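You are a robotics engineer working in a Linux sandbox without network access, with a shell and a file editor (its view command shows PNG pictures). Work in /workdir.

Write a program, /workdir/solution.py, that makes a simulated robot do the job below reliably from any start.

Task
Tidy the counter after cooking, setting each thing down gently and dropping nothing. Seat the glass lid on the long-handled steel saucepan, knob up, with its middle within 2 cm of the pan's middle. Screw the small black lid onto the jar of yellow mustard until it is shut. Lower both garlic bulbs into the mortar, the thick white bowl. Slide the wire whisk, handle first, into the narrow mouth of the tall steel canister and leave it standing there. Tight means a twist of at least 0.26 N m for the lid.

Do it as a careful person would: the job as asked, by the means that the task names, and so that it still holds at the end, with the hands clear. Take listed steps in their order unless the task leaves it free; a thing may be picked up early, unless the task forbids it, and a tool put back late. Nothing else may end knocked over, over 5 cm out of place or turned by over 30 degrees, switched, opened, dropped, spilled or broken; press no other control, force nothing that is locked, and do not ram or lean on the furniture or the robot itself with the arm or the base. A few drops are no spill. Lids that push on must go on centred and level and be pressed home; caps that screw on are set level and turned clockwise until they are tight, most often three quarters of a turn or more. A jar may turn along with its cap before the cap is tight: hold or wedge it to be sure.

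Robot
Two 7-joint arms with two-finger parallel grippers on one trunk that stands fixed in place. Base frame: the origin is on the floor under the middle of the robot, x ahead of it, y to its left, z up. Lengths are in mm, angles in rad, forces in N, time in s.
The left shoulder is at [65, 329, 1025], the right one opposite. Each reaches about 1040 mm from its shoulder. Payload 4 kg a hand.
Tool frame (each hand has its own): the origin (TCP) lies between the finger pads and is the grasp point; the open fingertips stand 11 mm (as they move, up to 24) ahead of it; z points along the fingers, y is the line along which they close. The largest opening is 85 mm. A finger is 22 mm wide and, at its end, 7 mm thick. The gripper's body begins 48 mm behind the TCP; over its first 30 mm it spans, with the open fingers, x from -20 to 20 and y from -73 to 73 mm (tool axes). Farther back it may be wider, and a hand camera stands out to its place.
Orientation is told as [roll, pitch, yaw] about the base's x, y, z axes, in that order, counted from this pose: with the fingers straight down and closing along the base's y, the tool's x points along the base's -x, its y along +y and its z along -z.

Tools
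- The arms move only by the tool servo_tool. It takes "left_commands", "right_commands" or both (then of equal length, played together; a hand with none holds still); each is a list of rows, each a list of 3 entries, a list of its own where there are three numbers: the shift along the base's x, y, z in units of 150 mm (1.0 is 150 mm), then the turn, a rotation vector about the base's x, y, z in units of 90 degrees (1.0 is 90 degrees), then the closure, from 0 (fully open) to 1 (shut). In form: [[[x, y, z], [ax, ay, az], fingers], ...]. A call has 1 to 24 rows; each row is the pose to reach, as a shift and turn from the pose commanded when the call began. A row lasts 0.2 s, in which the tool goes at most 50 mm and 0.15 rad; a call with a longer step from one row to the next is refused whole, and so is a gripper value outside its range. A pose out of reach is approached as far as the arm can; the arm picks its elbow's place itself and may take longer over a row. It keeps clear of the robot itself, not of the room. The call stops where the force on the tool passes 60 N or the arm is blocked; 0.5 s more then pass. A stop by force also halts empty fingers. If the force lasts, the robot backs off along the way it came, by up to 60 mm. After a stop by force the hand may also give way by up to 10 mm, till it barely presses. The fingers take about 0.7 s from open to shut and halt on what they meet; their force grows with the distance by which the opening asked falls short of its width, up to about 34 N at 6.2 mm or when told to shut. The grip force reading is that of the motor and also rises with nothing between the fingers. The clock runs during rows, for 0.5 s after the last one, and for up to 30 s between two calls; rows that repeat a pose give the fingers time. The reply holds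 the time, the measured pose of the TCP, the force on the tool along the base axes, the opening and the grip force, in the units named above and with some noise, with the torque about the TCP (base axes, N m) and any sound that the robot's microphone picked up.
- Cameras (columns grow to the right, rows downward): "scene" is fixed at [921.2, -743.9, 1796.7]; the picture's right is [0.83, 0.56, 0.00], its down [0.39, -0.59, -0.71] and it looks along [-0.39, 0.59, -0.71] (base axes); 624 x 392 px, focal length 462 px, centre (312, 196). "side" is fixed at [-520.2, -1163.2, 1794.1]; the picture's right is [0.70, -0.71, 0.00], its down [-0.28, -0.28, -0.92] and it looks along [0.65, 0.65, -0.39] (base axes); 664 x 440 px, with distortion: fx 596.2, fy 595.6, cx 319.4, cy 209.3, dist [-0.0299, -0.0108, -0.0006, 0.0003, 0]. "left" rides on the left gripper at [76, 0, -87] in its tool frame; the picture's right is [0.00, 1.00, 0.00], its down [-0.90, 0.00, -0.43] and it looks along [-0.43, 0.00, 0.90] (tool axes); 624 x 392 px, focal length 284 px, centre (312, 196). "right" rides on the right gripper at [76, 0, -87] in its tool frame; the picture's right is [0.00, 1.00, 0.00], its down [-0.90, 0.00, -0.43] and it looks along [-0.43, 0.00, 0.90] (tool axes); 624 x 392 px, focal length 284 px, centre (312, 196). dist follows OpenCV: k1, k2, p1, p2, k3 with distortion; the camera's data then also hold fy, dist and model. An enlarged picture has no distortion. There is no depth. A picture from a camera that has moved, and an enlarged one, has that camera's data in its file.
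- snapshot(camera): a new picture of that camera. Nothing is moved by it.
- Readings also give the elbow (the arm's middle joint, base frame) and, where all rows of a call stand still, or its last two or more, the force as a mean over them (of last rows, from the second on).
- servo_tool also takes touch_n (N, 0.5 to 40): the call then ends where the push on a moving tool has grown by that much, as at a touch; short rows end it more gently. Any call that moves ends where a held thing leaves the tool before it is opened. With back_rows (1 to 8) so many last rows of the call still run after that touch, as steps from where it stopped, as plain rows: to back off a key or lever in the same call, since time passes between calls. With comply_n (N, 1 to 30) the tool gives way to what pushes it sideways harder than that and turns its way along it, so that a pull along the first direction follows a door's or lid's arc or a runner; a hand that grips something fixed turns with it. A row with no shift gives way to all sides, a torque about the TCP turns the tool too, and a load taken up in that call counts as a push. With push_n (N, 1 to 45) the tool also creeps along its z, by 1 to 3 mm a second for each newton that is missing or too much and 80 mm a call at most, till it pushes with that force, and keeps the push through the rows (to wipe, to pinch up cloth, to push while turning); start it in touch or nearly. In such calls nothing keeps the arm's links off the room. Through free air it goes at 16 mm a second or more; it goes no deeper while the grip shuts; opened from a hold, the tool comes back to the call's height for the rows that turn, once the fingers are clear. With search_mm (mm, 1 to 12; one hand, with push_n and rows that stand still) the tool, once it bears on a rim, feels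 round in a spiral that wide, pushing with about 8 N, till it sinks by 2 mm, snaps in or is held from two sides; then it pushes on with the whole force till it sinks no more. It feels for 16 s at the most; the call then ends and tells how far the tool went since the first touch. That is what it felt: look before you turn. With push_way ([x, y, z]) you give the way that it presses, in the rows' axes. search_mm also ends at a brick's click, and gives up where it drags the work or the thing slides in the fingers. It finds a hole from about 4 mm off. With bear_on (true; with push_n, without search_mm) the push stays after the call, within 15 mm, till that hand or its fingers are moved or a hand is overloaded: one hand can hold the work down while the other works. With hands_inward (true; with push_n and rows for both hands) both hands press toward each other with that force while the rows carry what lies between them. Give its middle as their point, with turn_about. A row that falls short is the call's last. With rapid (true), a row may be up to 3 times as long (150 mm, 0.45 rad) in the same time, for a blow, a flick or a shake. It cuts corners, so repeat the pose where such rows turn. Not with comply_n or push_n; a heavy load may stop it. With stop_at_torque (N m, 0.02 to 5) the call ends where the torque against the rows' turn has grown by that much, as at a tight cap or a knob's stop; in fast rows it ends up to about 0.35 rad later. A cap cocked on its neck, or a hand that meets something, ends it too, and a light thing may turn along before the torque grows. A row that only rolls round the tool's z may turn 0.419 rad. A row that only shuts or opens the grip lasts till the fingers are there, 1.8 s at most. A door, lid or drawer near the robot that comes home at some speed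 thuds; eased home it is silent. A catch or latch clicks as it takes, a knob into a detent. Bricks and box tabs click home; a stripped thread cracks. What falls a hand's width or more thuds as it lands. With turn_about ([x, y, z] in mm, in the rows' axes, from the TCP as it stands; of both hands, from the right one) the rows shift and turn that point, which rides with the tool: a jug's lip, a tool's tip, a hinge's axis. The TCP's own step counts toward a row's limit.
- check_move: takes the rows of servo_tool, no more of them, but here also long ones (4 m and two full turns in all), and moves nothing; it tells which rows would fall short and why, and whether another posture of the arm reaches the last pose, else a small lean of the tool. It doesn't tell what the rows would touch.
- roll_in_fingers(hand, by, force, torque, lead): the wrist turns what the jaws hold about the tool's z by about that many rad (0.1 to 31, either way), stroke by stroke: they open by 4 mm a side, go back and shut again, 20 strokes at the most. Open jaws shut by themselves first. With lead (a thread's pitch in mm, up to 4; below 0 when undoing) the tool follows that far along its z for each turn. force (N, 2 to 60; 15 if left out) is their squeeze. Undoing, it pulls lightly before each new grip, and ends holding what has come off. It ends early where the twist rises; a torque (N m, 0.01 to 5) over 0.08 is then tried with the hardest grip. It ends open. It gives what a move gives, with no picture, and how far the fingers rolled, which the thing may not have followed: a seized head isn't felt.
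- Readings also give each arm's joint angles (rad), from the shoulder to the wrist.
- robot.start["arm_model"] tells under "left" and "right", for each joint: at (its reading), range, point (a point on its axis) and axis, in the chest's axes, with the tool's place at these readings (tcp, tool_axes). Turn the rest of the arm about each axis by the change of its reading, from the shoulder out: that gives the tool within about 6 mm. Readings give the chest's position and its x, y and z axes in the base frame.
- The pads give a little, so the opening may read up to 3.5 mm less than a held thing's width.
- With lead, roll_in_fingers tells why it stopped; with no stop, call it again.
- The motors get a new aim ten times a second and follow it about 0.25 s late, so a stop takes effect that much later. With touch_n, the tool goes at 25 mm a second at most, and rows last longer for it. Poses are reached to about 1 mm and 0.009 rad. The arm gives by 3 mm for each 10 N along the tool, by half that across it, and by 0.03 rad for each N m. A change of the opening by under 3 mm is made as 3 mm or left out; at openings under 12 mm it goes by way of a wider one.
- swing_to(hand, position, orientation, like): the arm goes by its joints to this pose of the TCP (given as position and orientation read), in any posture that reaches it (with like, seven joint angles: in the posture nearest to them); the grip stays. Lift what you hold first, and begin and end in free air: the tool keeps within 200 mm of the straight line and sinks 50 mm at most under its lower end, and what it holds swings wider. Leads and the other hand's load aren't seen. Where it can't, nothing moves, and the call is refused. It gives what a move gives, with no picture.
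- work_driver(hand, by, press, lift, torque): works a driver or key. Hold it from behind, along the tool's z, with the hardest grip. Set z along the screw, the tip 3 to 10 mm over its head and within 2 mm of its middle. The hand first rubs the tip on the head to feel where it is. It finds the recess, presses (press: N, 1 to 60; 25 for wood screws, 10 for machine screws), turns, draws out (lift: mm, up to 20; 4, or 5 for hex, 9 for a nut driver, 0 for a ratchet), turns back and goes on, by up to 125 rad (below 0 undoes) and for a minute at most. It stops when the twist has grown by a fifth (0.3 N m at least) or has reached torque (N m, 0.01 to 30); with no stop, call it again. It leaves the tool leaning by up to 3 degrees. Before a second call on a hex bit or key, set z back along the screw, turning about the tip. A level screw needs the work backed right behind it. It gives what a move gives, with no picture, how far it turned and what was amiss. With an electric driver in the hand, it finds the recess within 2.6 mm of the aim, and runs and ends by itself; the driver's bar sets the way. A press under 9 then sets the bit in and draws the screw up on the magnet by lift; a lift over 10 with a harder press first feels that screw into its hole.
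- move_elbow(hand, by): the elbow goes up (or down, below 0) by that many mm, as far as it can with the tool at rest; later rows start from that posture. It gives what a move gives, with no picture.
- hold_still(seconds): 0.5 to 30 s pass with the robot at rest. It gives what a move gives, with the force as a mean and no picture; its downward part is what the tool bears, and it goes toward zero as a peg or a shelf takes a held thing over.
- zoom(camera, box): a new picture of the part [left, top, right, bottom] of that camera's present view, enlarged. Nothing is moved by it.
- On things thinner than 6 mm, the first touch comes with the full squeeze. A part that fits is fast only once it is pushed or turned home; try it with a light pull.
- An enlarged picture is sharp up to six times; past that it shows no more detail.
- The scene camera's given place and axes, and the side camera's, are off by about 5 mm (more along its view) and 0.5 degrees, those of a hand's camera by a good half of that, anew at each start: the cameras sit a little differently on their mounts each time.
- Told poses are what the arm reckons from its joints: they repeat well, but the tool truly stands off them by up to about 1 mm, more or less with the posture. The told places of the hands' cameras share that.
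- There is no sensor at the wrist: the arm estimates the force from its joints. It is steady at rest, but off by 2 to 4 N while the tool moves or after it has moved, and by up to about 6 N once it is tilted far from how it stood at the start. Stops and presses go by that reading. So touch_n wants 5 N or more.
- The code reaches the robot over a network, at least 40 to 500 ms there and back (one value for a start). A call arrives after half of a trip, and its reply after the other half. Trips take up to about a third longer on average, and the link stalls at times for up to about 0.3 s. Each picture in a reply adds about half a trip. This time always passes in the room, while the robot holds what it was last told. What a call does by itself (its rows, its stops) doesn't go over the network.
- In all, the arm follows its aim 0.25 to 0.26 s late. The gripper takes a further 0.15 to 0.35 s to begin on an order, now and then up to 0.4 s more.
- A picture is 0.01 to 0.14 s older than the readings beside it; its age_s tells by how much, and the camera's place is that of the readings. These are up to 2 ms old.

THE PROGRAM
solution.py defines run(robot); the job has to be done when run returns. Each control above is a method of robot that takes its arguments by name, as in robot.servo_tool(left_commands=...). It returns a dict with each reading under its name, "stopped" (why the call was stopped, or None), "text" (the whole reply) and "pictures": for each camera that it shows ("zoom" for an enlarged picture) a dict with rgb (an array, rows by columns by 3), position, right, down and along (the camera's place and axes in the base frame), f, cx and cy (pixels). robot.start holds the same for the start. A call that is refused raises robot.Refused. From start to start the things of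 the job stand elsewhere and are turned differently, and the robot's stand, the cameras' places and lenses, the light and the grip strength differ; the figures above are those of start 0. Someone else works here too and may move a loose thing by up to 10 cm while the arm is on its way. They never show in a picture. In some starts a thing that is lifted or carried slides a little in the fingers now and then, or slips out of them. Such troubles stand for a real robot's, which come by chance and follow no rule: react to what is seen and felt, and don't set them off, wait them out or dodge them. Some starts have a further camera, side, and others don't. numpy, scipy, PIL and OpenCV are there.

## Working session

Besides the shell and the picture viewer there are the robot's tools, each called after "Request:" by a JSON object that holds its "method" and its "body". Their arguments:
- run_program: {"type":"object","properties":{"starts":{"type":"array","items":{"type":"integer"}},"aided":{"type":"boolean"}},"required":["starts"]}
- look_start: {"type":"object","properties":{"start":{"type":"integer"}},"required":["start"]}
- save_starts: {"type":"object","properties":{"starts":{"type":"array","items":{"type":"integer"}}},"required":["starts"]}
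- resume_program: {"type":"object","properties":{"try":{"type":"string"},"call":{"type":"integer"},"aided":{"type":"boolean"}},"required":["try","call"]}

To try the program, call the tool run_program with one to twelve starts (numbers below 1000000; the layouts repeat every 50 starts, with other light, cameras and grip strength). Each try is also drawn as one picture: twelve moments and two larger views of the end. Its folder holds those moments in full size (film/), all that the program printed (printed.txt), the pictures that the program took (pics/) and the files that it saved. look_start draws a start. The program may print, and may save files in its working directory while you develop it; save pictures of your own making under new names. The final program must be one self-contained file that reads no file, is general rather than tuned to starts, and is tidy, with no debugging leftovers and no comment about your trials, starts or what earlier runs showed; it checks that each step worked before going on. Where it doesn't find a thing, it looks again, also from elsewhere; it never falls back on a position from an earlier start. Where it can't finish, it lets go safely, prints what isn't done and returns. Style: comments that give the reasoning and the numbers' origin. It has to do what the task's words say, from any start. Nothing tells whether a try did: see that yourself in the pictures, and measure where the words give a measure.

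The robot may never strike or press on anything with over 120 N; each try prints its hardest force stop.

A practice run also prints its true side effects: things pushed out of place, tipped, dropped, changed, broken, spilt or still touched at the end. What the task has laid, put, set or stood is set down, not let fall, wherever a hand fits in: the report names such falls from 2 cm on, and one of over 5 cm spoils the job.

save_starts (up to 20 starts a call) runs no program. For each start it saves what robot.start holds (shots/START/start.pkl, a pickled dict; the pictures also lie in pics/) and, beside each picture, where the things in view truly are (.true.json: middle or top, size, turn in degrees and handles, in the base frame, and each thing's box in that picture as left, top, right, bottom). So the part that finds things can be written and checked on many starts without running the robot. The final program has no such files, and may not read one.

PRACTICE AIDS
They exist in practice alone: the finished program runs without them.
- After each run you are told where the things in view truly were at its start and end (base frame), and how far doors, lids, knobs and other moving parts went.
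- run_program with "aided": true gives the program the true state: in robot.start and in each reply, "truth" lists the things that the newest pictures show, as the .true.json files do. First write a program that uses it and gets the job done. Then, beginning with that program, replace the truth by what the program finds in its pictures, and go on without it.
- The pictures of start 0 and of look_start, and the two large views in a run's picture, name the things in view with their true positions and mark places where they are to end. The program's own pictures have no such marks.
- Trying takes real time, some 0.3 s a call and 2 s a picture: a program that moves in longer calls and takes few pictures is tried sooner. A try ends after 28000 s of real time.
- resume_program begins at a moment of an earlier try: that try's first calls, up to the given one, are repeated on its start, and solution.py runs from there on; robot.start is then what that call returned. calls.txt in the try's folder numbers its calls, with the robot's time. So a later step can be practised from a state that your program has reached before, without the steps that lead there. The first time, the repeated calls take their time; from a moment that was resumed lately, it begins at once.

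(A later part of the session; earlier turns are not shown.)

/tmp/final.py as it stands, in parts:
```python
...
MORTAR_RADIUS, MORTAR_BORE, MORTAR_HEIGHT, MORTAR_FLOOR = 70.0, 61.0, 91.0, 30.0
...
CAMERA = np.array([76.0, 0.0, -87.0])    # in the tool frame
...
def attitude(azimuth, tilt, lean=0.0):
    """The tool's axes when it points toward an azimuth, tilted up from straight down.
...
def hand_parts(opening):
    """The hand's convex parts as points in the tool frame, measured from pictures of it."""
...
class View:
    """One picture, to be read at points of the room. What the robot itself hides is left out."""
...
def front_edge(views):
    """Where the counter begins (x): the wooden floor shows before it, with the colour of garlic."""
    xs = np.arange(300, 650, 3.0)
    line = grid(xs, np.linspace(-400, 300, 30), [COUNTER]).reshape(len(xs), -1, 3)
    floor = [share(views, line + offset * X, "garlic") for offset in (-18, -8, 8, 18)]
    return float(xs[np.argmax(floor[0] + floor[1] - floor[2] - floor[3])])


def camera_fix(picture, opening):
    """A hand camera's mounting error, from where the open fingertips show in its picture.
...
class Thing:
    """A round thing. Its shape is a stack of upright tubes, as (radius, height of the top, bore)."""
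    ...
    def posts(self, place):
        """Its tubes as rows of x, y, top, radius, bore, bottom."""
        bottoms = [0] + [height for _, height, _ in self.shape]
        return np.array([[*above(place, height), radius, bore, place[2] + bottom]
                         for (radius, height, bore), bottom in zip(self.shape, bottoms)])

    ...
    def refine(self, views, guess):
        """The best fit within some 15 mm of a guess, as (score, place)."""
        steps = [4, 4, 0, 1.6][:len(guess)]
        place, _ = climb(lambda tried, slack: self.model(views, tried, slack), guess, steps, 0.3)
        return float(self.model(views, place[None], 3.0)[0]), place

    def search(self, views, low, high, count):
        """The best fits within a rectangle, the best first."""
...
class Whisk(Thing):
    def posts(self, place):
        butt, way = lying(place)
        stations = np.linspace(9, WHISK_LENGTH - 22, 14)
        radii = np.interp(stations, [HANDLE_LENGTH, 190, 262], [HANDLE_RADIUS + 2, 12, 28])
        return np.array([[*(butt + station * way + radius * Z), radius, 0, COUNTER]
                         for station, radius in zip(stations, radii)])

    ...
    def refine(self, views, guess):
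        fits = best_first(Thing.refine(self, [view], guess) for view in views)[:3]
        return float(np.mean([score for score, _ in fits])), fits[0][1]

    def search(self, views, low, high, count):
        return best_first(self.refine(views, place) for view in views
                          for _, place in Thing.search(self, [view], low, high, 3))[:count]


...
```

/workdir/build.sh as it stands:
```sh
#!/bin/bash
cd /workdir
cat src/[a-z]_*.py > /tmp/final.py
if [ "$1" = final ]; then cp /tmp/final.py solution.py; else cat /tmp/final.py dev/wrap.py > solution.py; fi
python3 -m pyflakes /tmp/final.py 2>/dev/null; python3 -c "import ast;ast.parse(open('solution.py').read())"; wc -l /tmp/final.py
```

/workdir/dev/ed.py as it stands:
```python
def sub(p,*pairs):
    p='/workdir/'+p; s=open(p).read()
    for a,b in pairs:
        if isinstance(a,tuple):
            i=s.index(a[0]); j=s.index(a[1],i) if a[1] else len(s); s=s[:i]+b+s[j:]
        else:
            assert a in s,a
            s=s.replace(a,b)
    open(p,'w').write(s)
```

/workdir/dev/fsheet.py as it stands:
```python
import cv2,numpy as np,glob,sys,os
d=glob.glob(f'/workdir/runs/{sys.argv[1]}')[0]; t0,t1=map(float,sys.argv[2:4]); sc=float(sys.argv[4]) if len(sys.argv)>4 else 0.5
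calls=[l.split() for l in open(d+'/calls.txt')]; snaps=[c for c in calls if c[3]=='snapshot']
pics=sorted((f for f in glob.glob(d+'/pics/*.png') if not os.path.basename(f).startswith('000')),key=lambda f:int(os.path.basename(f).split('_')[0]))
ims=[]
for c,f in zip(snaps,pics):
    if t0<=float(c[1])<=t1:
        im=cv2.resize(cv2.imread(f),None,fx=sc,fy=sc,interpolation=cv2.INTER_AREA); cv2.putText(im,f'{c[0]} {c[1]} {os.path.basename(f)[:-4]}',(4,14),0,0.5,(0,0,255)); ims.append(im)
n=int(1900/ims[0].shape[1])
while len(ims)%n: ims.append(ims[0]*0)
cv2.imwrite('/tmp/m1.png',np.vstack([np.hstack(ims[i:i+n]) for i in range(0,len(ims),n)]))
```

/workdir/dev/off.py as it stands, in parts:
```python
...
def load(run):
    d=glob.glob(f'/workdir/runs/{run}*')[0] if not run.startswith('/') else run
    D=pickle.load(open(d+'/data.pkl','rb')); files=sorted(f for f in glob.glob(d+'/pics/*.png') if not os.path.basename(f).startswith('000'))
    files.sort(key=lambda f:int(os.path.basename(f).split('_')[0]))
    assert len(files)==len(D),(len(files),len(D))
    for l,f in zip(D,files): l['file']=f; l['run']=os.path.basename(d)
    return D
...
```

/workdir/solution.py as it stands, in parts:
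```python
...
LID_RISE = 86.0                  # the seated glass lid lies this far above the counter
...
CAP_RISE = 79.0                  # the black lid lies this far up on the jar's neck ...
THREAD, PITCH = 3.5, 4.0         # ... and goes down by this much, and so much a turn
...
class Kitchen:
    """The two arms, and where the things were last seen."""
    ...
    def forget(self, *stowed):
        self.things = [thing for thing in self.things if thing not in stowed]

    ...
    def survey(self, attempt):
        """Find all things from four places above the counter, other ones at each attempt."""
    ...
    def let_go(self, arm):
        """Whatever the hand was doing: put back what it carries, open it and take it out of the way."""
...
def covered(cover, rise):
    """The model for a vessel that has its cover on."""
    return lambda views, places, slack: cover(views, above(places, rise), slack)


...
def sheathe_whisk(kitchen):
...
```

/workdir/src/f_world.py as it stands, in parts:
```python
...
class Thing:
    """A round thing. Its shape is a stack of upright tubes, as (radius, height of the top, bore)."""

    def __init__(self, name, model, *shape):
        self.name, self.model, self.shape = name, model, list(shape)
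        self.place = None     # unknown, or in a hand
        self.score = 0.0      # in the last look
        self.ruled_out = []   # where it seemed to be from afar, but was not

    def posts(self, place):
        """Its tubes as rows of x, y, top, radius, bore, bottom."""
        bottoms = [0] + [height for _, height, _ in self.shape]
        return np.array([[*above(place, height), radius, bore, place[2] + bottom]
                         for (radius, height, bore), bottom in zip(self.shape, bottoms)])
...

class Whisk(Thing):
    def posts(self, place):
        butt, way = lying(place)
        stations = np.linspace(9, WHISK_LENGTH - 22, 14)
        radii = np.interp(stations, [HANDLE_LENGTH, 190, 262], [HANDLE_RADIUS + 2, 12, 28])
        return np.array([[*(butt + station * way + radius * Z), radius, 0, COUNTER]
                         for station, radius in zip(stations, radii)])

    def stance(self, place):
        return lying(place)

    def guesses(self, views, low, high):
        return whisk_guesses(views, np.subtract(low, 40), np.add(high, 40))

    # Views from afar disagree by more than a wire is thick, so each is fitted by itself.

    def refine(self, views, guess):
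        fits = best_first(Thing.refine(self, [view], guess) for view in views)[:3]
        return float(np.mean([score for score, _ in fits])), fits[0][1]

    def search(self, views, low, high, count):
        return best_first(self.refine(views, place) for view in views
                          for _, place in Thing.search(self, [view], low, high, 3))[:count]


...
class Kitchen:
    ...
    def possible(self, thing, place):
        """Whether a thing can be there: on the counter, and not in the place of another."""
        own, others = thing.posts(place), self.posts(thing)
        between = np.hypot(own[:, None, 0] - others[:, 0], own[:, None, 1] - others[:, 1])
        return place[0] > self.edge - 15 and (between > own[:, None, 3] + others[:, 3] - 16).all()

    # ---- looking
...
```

View /tmp/m2.png

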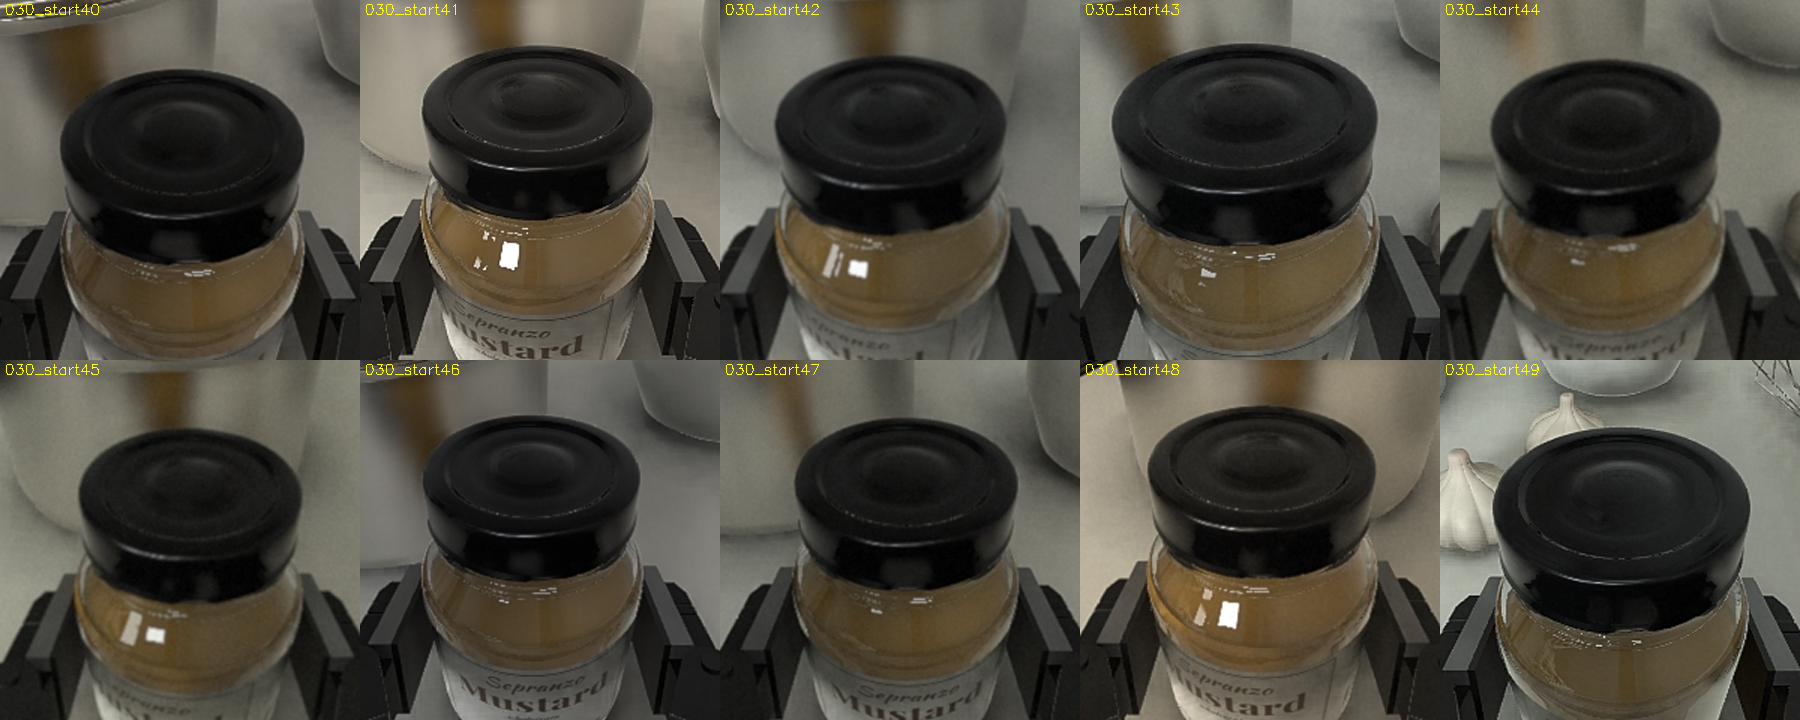

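View /tmp/m1.png

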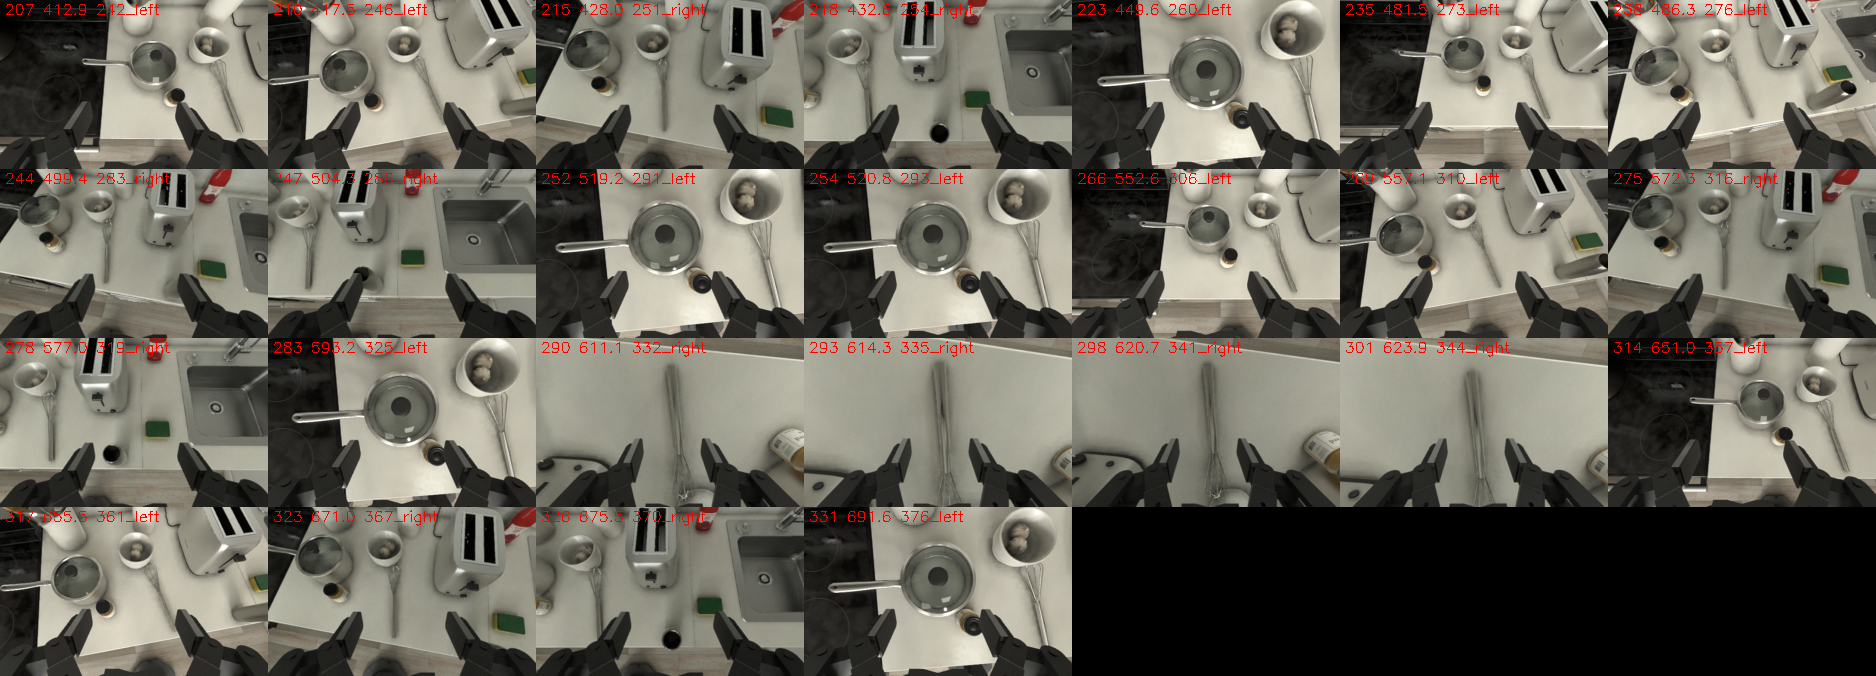

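```bash
cd /workdir && cat >> dev/off.py <<'E'
import json as _json
def fview(run,name,opening=85):
    f=f'/workdir/runs/{run}/pics/{name}'; j=_json.load(open(f+'.json')); A=np.array([j['right'],j['down'],j['along']])
    R=A.T@np.array([[0,1,0],[-0.902,0,-0.432],[-0.432,0,0.902]]); t=np.array(j['position'])-R@CAMERA
    return View(dict(j,rgb=cv2.imread(f+'.png')[...,::-1]),[t+p@R.T for p in hand_parts(opening)])
E
cat > /tmp/w.py <<'E'
import sys; sys.path.insert(0,'/workdir/dev')
from off import *
W=Whisk('whisk',like_whisk); M=Thing("mortar", like_mortar, (57, 22, 0), (65, 50, 55),(MORTAR_RADIUS, MORTAR_HEIGHT, MORTAR_BORE))
mp=M.posts(np.array([858,43,915.]))
for names in (('242_left','246_left','251_right','254_right'),('273_left','276_left','283_right','286_right'),('306_left','310_left','316_right','319_right')):
    V=[fview('030_start45',n) for n in names]
    for s,p in W.search(V,(475,-650),(930,520),6):
        own=W.posts(p); b=np.hypot(own[:,None,0]-mp[:,0],own[:,None,1]-mp[:,1])-own[:,None,3]-mp[:,3]
        print(round(s,2),p.round(),'overlap',b.min().round())
    print()
for n in ('332_right','335_right','341_right','344_right'):
    V=[fview('030_start45',n,62)]
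    print(n,[(round(s,2),p.round().tolist()) for s,p in W.search(V,(550,-150),(800,100),3)])
E
python3 /tmp/w.py; python3 dev/fsheet.py 030_start45 815 960 0.43
```

```text
0.8 [674. -32. 915.  13.] overlap -20.0
0.8 [674. -32. 915.  13.] overlap -20.0
0.72 [666. -36. 915.  12.] overlap -10.0
0.65 [674. -38. 915.  13.] overlap -16.0
0.62 [658. -42. 915.  12.] overlap -0.0
0.59 [ 665.  -33.  915. -170.] overlap -4.0

0.76 [671. -29. 915.  11.] overlap -18.0
0.76 [671. -29. 915.  11.] overlap -18.0
0.76 [671. -29. 915.  11.] overlap -18.0
0.73 [672. -31. 915.  13.] overlap -18.0
0.71 [671. -29. 915.  11.] overlap -18.0
0.65 [668. -42. 915.  12.] overlap -7.0

0.79 [668. -29. 915.  11.] overlap -15.0
0.79 [669. -29. 915.  11.] overlap -16.0
0.78 [669. -29. 915.  11.] overlap -16.0
0.71 [669. -31. 915.  13.] overlap -16.0
0.67 [657. -52. 915.  16.] overlap 3.0
0.61 [656. -36. 915.  11.] overlap -1.0

332_right [(0.37, [599.0, -37.0, 915.0, -155.0]), (0.16, [729.0, -218.0, 915.0, -69.0]), (0.13, [625.0, -17.0, 915.0, -143.0])]
335_right [(0.28, [619.0, -28.0, 915.0, -149.0]), (0.26, [591.0, -35.0, 915.0, -150.0]), (0.11, [710.0, -204.0, 915.0, -95.0])]
341_right [(0.44, [712.0, -211.0, 915.0, -87.0]), (0.3, [598.0, -33.0, 915.0, -149.0]), (0.14, [735.0, 133.0, 915.0, 116.0])]
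344_right [(0.36, [648.0, -39.0, 915.0, 15.0]), (0.28, [581.0, -37.0, 915.0, -151.0]), (0.25, [692.0, -144.0, 915.0, 107.0])]
```

View /tmp/m1.png

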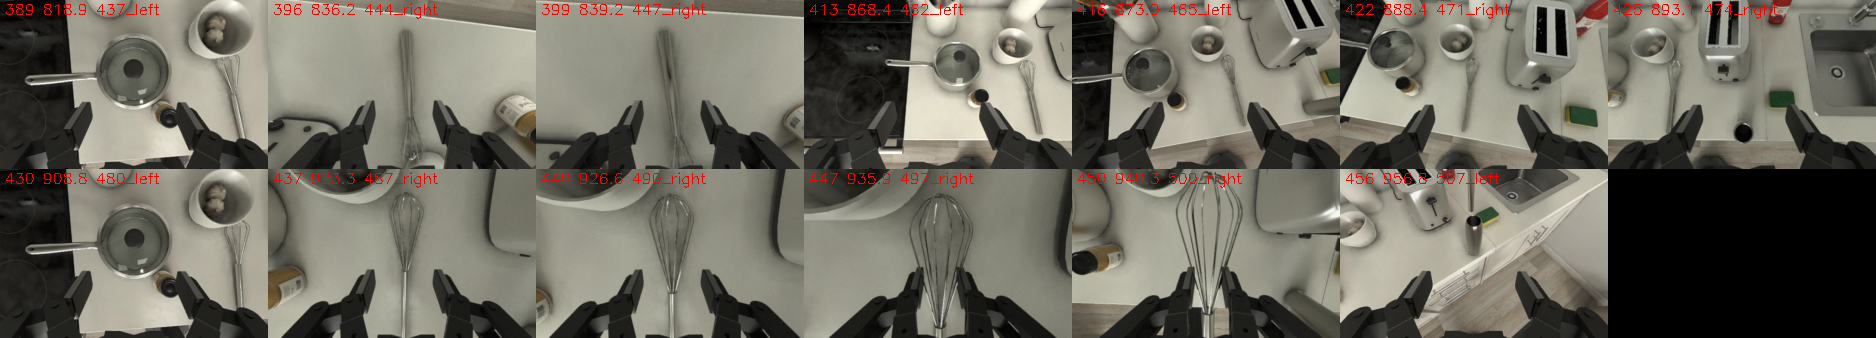

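```bash
cd /workdir && cat >> dev/off.py <<'E'
def fpic(run,name):
    f=f'/workdir/runs/{run}/pics/{name}'; j=_json.load(open(f+'.json')); A=np.array([j['right'],j['down'],j['along']])
    R=A.T@np.array([[0,1,0],[-0.902,0,-0.432],[-0.432,0,0.902]]); t=np.array(j['position'])-R@CAMERA
    return dict(j,rgb=cv2.imread(f+'.png')[...,::-1]),R,t
def ffix(run,cam):
    names=sorted(os.path.basename(f)[:-4] for f in glob.glob(f'/workdir/runs/{run}/pics/*_{cam}.png'))[:3]
    P=[fpic(run,n) for n in names]; p,R,t=P[1]
    mean=dict(p,position=(np.array(p['position'])-t)@R,rgb=np.mean([q[0]['rgb'] for q in P],0))
    for a in ('right','down','along'): mean[a]=np.array(p[a])@R
    return camera_fix(mean,85)
def fview(run,name,opening=85,fix=(0,0,0,0)):
    p,R,t=fpic(run,name); return View(p,[t+q@R.T for q in hand_parts(opening)],fix)
E
cat > /tmp/w.py <<'E'
import sys; sys.path.insert(0,'/workdir/dev')
from off import *
W=Whisk('whisk',like_whisk); M=Thing("mortar", like_mortar, (57, 22, 0), (65, 50, 55),(MORTAR_RADIUS, MORTAR_HEIGHT, MORTAR_BORE))
mp=M.posts(np.array([858,43,915.])); r='030_start45'
F={c:ffix(r,c) for c in ('left','right')}; print(F)
for names in (('242_left','246_left','251_right','254_right'),('273_left','276_left','283_right','286_right'),('306_left','310_left','316_right','319_right')):
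    V=[fview(r,n,85,F[n[4:]]) for n in names]; e=front_edge(V)
    for s,p in W.search(V,(e-15,-650),(e+440,520),12):
        own=W.posts(p); b=np.hypot(own[:,None,0]-mp[:,0],own[:,None,1]-mp[:,1])-own[:,None,3]-mp[:,3]
        print(round(s,2),p.round().tolist(),b.min().round(),end='; ')
    print()
for n in ('332_right','335_right','444_right','447_right'):
    p,R,t=fpic(r,n); az,lean,pitch=Rotation.from_matrix(R@attitude(0,0).T).as_euler("ZXY",degrees=True); print(n,t.round(),round(az),round(-pitch),round(lean))
    V=[fview(r,n,62,F['right'])]
    print('  ',[(round(s,2),p.round().tolist()) for s,p in (W.refine(V,np.array(g,float)) for g in ([670,-30,915,12],[665,-33,915,-168]))])
E
python3 /tmp/w.py
```

```text
{'left': array([ 0.125  ,  0.975  , -1.5    ,  0.21875]), 'right': array([-2.11875 , -1.346875, -2.3125  , -0.125   ])}
0.81 [674.0, -32.0, 915.0, 13.0] -20.0; 0.8 [674.0, -32.0, 915.0, 13.0] -20.0; 0.76 [668.0, -29.0, 915.0, 12.0] -16.0; 0.66 [679.0, -48.0, 915.0, -176.0] 11.0; 0.65 [675.0, -35.0, 915.0, 13.0] -19.0; 0.64 [661.0, -37.0, 915.0, 12.0] -5.0; 0.57 [766.0, -39.0, 915.0, 7.0] -26.0; 0.55 [613.0, -35.0, 915.0, 19.0] 35.0; 0.46 [826.0, -164.0, 915.0, 175.0] 128.0; 0.45 [864.0, -165.0, 915.0, 2.0] 127.0; 0.44 [852.0, -164.0, 915.0, 175.0] 126.0; 0.28 [861.0, 367.0, 915.0, -40.0] 166.0; 
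0.76 [671.0, -30.0, 915.0, 11.0] -17.0; 0.76 [670.0, -30.0, 915.0, 12.0] -17.0; 0.76 [671.0, -29.0, 915.0, 12.0] -17.0; 0.75 [670.0, -29.0, 915.0, 12.0] -17.0; 0.63 [682.0, -51.0, 915.0, 10.0] -8.0; 0.63 [656.0, -44.0, 915.0, -175.0] 19.0; 0.62 [656.0, -47.0, 915.0, 17.0] 1.0; 0.61 [650.0, -40.0, 915.0, 18.0] 2.0; 0.61 [651.0, -33.0, 915.0, 15.0] -1.0; 0.55 [604.0, -38.0, 915.0, 15.0] 45.0; 0.54 [710.0, -52.0, 915.0, 7.0] -14.0; 0.46 [610.0, -57.0, 915.0, -173.0] 58.0; 
0.79 [669.0, -30.0, 915.0, 12.0] -15.0; 0.79 [669.0, -30.0, 915.0, 12.0] -15.0; 0.79 [669.0, -30.0, 915.0, 12.0] -15.0; 0.75 [674.0, -29.0, 915.0, 12.0] -20.0; 0.62 [656.0, -36.0, 915.0, 11.0] -1.0; 0.59 [674.0, -31.0, 915.0, 12.0] -20.0; 0.59 [650.0, -49.0, 915.0, 12.0] 11.0; 0.55 [608.0, -37.0, 915.0, 14.0] 41.0; 0.52 [632.0, -26.0, 915.0, 8.0] 17.0; 0.5 [712.0, -40.0, 915.0, 7.0] -26.0; 0.43 [570.0, -64.0, 915.0, 5.0] 92.0; 0.41 [839.0, -164.0, 915.0, 176.0] 127.0; 
332_right [ 603.  -56. 1043.] -175 0 0
   [(0.68, [677.0, -30.0, 915.0, 10.0]), (0.51, [669.0, -35.0, 915.0, -171.0])]
335_right [606. -53. 995.] -173 0 0
   [(0.36, [670.0, -34.0, 915.0, 14.0]), (0.39, [672.0, -33.0, 915.0, -169.0])]
444_right [ 597.  -51. 1047.] -174 0 0
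   [(0.61, [666.0, -31.0, 915.0, 11.0]), (0.46, [672.0, -28.0, 915.0, -170.0])]
447_right [597. -42. 995.] -177 0 0
   [(0.3, [661.0, -23.0, 915.0, 9.0]), (0.47, [663.0, -28.0, 915.0, -165.0])]
```

```bash
cd /workdir && cat > /tmp/e.py <<'E'
import sys; sys.path.insert(0,'/workdir/dev')
from ed import sub
sub('src/f_world.py',
('''    """A round thing. Its shape is a stack of upright tubes, as (radius, height of the top, bore)."""

''','''    """A round thing. Its shape is a stack of upright tubes, as (radius, height of the top, bore)."""

    OVERLAP = 16.0    # how far it may seem to reach into a neighbour, since two fits from afar are off by 8 each

'''),
('''class Whisk(Thing):
''','''class Whisk(Thing):
    OVERLAP = 32.0    # the wires also fit under the mortar's flared side

'''),
('''        return place[0] > self.edge - 15 and (between > own[:, None, 3] + others[:, 3] - 16).all()
''','''        return place[0] > self.edge - 15 and (between > own[:, None, 3] + others[:, 3] - thing.OVERLAP).all()
'''))
E
python3 /tmp/e.py && ./build.sh final && cp solution.py old/final_c.py && diff old/final_b.py solution.py; awk 'length>120' solution.py
```

```text
1545 /tmp/final.py
673a674,675
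>     OVERLAP = 16.0    # how far it may seem to reach into a neighbour, since two fits from afar are off by 8 each
> 
716a719,720
>     OVERLAP = 32.0    # the wires also fit under the mortar's flared side
> 
798c802
<         return place[0] > self.edge - 15 and (between > own[:, None, 3] + others[:, 3] - 16).all()
---
>         return place[0] > self.edge - 15 and (between > own[:, None, 3] + others[:, 3] - thing.OVERLAP).all()
```

Request:
{"method": "run_program", "body": {"starts": [45,95], "aided": false}}

```text
start 45: the program ran to its end; ended at 490 s after 244 calls; force stops 0; side effects: none; picture: runs/031_start45/film.png
truly, at the start (base frame, mm): saucepan lid middle [572.0, 358.0, 944.0], turned 178.0 degrees; saucepan middle [770.0, 353.0, 964.0], turned 90.0 degrees; mustard jar middle [650.0, 190.0, 958.0], turned -90.0 degrees; garlic bulb middle [609.0, 2.0, 937.0], turned -27.0 degrees; mortar middle [858.0, 43.0, 960.0], turned 81.0 degrees; garlic bulb middle [725.0, 89.0, 937.0], turned 63.0 degrees; whisk middle [698.0, -73.0, 932.0], turned 101.0 degrees; steel canister middle [541.0, -321.0, 1005.0], turned -43.0 degrees; lid middle [550.0, 160.0, 921.0], turned -90.0 degrees; sponge middle [650.0, -470.0, 931.0]; toaster cancel button middle [725.0, -230.0, 953.0], slid to -0.0 (shut 0.0, open 2.0)
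truly, at the end (base frame, mm): saucepan lid middle [771.0, 269.0, 1031.0], turned 170.0 degrees; saucepan middle [770.0, 353.0, 964.0], turned 90.0 degrees; mustard jar middle [650.0, 191.0, 958.0], turned -89.0 degrees; garlic bulb middle [888.0, 32.0, 967.0], turned -12.0 degrees; mortar middle [858.0, 43.0, 960.0], turned 80.0 degrees; garlic bulb middle [843.0, 50.0, 970.0], turned 58.0 degrees; whisk middle [542.0, -324.0, 1066.0], turned -137.0 degrees; steel canister middle [541.0, -321.0, 1005.0], turned -43.0 degrees; sponge middle [650.0, -470.0, 931.0]; lid middle [650.0, 191.0, 998.0], turned 89.0 degrees
truly, parts that move: toaster cancel button slides from 0 (shut) to 2 (open) mm: -0 at the start, -0 to -0 on the way, -0 at the end; toaster lever slides from 0 (shut) to 76 (open) mm: -0 at the start, -0 to -0 on the way, -0 at the end; toaster browning dial turns from 0 (shut) to 250 (open) degrees: 100 at the start, 100 to 100 on the way, 100 at the end; top counter drawer slides from 0 (shut) to 495 (open) mm: 0 at the start, 0 to 0 on the way, 0 at the end; second counter drawer slides from 0 (shut) to 495 (open) mm: 0 at the start, 0 to 0 on the way, 0 at the end
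All done.

start 95: the program ran to its end; ended at 469 s after 232 calls; force stops 0; side effects: none; picture: runs/031_start95/film.png
truly, at the start (base frame, mm): saucepan lid middle [572.0, 358.0, 944.0], turned 178.0 degrees; saucepan middle [770.0, 353.0, 964.0], turned 90.0 degrees; mustard jar middle [650.0, 190.0, 958.0], turned -90.0 degrees; garlic bulb middle [609.0, 2.0, 937.0], turned -27.0 degrees; mortar middle [858.0, 43.0, 960.0], turned 81.0 degrees; garlic bulb middle [725.0, 89.0, 937.0], turned 63.0 degrees; whisk middle [698.0, -73.0, 932.0], turned 101.0 degrees; steel canister middle [541.0, -321.0, 1005.0], turned -43.0 degrees; lid middle [550.0, 160.0, 921.0], turned -90.0 degrees; sponge middle [650.0, -470.0, 931.0]; toaster browning dial middle [722.0, -290.0, 953.0], turned to 100.0 degrees (shut 0.0, open 250.0); toaster cancel button middle [725.0, -230.0, 953.0], slid to -0.0 (shut 0.0, open 2.0)
truly, at the end (base frame, mm): saucepan lid middle [772.0, 271.0, 1031.0], turned 170.0 degrees; saucepan middle [770.0, 353.0, 964.0], turned 90.0 degrees; mustard jar middle [650.0, 190.0, 958.0], turned -90.0 degrees; garlic bulb middle [890.0, 34.0, 967.0], turned -16.0 degrees; mortar middle [858.0, 43.0, 960.0], turned 81.0 degrees; garlic bulb middle [844.0, 47.0, 968.0], turned 63.0 degrees; whisk middle [533.0, -323.0, 1066.0], turned -138.0 degrees; steel canister middle [541.0, -321.0, 1005.0], turned -43.0 degrees; sponge middle [650.0, -470.0, 931.0]; lid middle [650.0, 190.0, 998.0], turned 88.0 degrees
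truly, parts that move: toaster browning dial turns from 0 (shut) to 250 (open) degrees: 100 at the start, 100 to 100 on the way, 100 at the end; toaster cancel button slides from 0 (shut) to 2 (open) mm: -0 at the start, -0 to -0 on the way, -0 at the end; toaster lever slides from 0 (shut) to 76 (open) mm: -0 at the start, -0 to -0 on the way, -0 at the end; top counter drawer slides from 0 (shut) to 495 (open) mm: 0 at the start, 0 to 0 on the way, 0 at the end; second counter drawer slides from 0 (shut) to 495 (open) mm: 0 at the start, 0 to 0 on the way, 0 at the end
All done.
```

```bash
cd /workdir && cat old/final_c.py - > solution.py <<'E'


def run(robot):
    robot.start["pictures"] = {n: robot.snapshot(camera=n)["pictures"][n] for n in ("left", "right")}
    kitchen = Kitchen(robot)
    kitchen.forget(kitchen.lid, kitchen.cap, *kitchen.bulbs)
    kitchen.pan.model = covered(like_lid, LID_RISE)
    kitchen.pan.shape += [(radius, LID_RISE + height, bore) for radius, height, bore in kitchen.lid.shape]
    kitchen.jar.model = covered(like_cap, CAP_RISE - THREAD)
    for attempt in range(1, 5):
        try:
            kitchen.survey(attempt)
            print("whisk", kitchen.whisk.place, kitchen.whisk.score)
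            sheathe_whisk(kitchen)
            break
        except Trouble as trouble:
            print("again", trouble)
            for arm in kitchen.arms:
                kitchen.let_go(arm)
    for arm in kitchen.arms:
        kitchen.let_go(arm)
E
```

```text
(no output)
```

Request:
{"method": "resume_program", "body": {"try": "030_start45", "call": 204, "aided": false}}

```text
start 45: the program ran to its end; ended at 598 s after 95 calls; force stops 0; side effects: none; picture: runs/032_start45/film.png
truly, at the start (base frame, mm): saucepan lid middle [572.0, 358.0, 944.0], turned 178.0 degrees; saucepan middle [770.0, 353.0, 964.0], turned 90.0 degrees; mustard jar middle [650.0, 190.0, 958.0], turned -90.0 degrees; garlic bulb middle [609.0, 2.0, 937.0], turned -27.0 degrees; mortar middle [858.0, 43.0, 960.0], turned 81.0 degrees; garlic bulb middle [725.0, 89.0, 937.0], turned 63.0 degrees; whisk middle [698.0, -73.0, 932.0], turned 101.0 degrees; steel canister middle [541.0, -321.0, 1005.0], turned -43.0 degrees; lid middle [550.0, 160.0, 921.0], turned -90.0 degrees; sponge middle [650.0, -470.0, 931.0]; toaster cancel button middle [725.0, -230.0, 953.0], slid to -0.0 (shut 0.0, open 2.0)
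truly, at the end (base frame, mm): saucepan lid middle [771.0, 269.0, 1030.0], turned 170.0 degrees; saucepan middle [770.0, 353.0, 964.0], turned 90.0 degrees; mustard jar middle [649.0, 191.0, 958.0], turned -89.0 degrees; garlic bulb middle [888.0, 32.0, 967.0], turned -15.0 degrees; mortar middle [859.0, 44.0, 960.0], turned 80.0 degrees; garlic bulb middle [844.0, 49.0, 971.0], turned 61.0 degrees; whisk middle [542.0, -323.0, 1066.0], turned 55.0 degrees; steel canister middle [541.0, -321.0, 1005.0], turned -43.0 degrees; sponge middle [650.0, -470.0, 931.0]; lid middle [649.0, 191.0, 998.0], turned 87.0 degrees
truly, parts that move: toaster cancel button slides from 0 (shut) to 2 (open) mm: -0 at the start, -0 to -0 on the way, -0 at the end; toaster lever slides from 0 (shut) to 76 (open) mm: -0 at the start, -0 to -0 on the way, -0 at the end; top counter drawer slides from 0 (shut) to 495 (open) mm: 0 at the start, 0 to 0 on the way, 0 at the end; second counter drawer slides from 0 (shut) to 495 (open) mm: 0 at the start, 0 to 0 on the way, 0 at the end; toaster browning dial turns from 0 (shut) to 250 (open) degrees: 100 at the start, 100 to 100 on the way, 100 at the end
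whisk [672.3262611  -31.47104127 915.          12.9       ] 0.5769275274378509
```

```bash
cd /workdir && ./build.sh final && cmp solution.py old/final_c.py && tail -26 solution.py
```

```text
1545 /tmp/final.py


def run(robot):
    kitchen, surveys, undone = Kitchen(robot), 0, []
    for arm in kitchen.arms:    # the starting posture is close to a joint's limit
        with contextlib.suppress(Trouble):
            arm.swing(arm.home)
    fresh = False
    for step, failure in STEPS:
        for _ in range(TRIES):
            try:
                if not fresh:
                    kitchen.survey(surveys)
                    surveys, fresh = surveys + 1, True
                step(kitchen)
                break
            except Trouble as trouble:
                print(f"Trying again: {trouble}.")
                fresh = False
                for arm in kitchen.arms:
                    kitchen.let_go(arm)
        else:
            undone.append(failure)
    for arm in kitchen.arms:
        kitchen.let_go(arm)
    print("Not done: " + "; ".join(undone) + "." if undone else "All done.")
```

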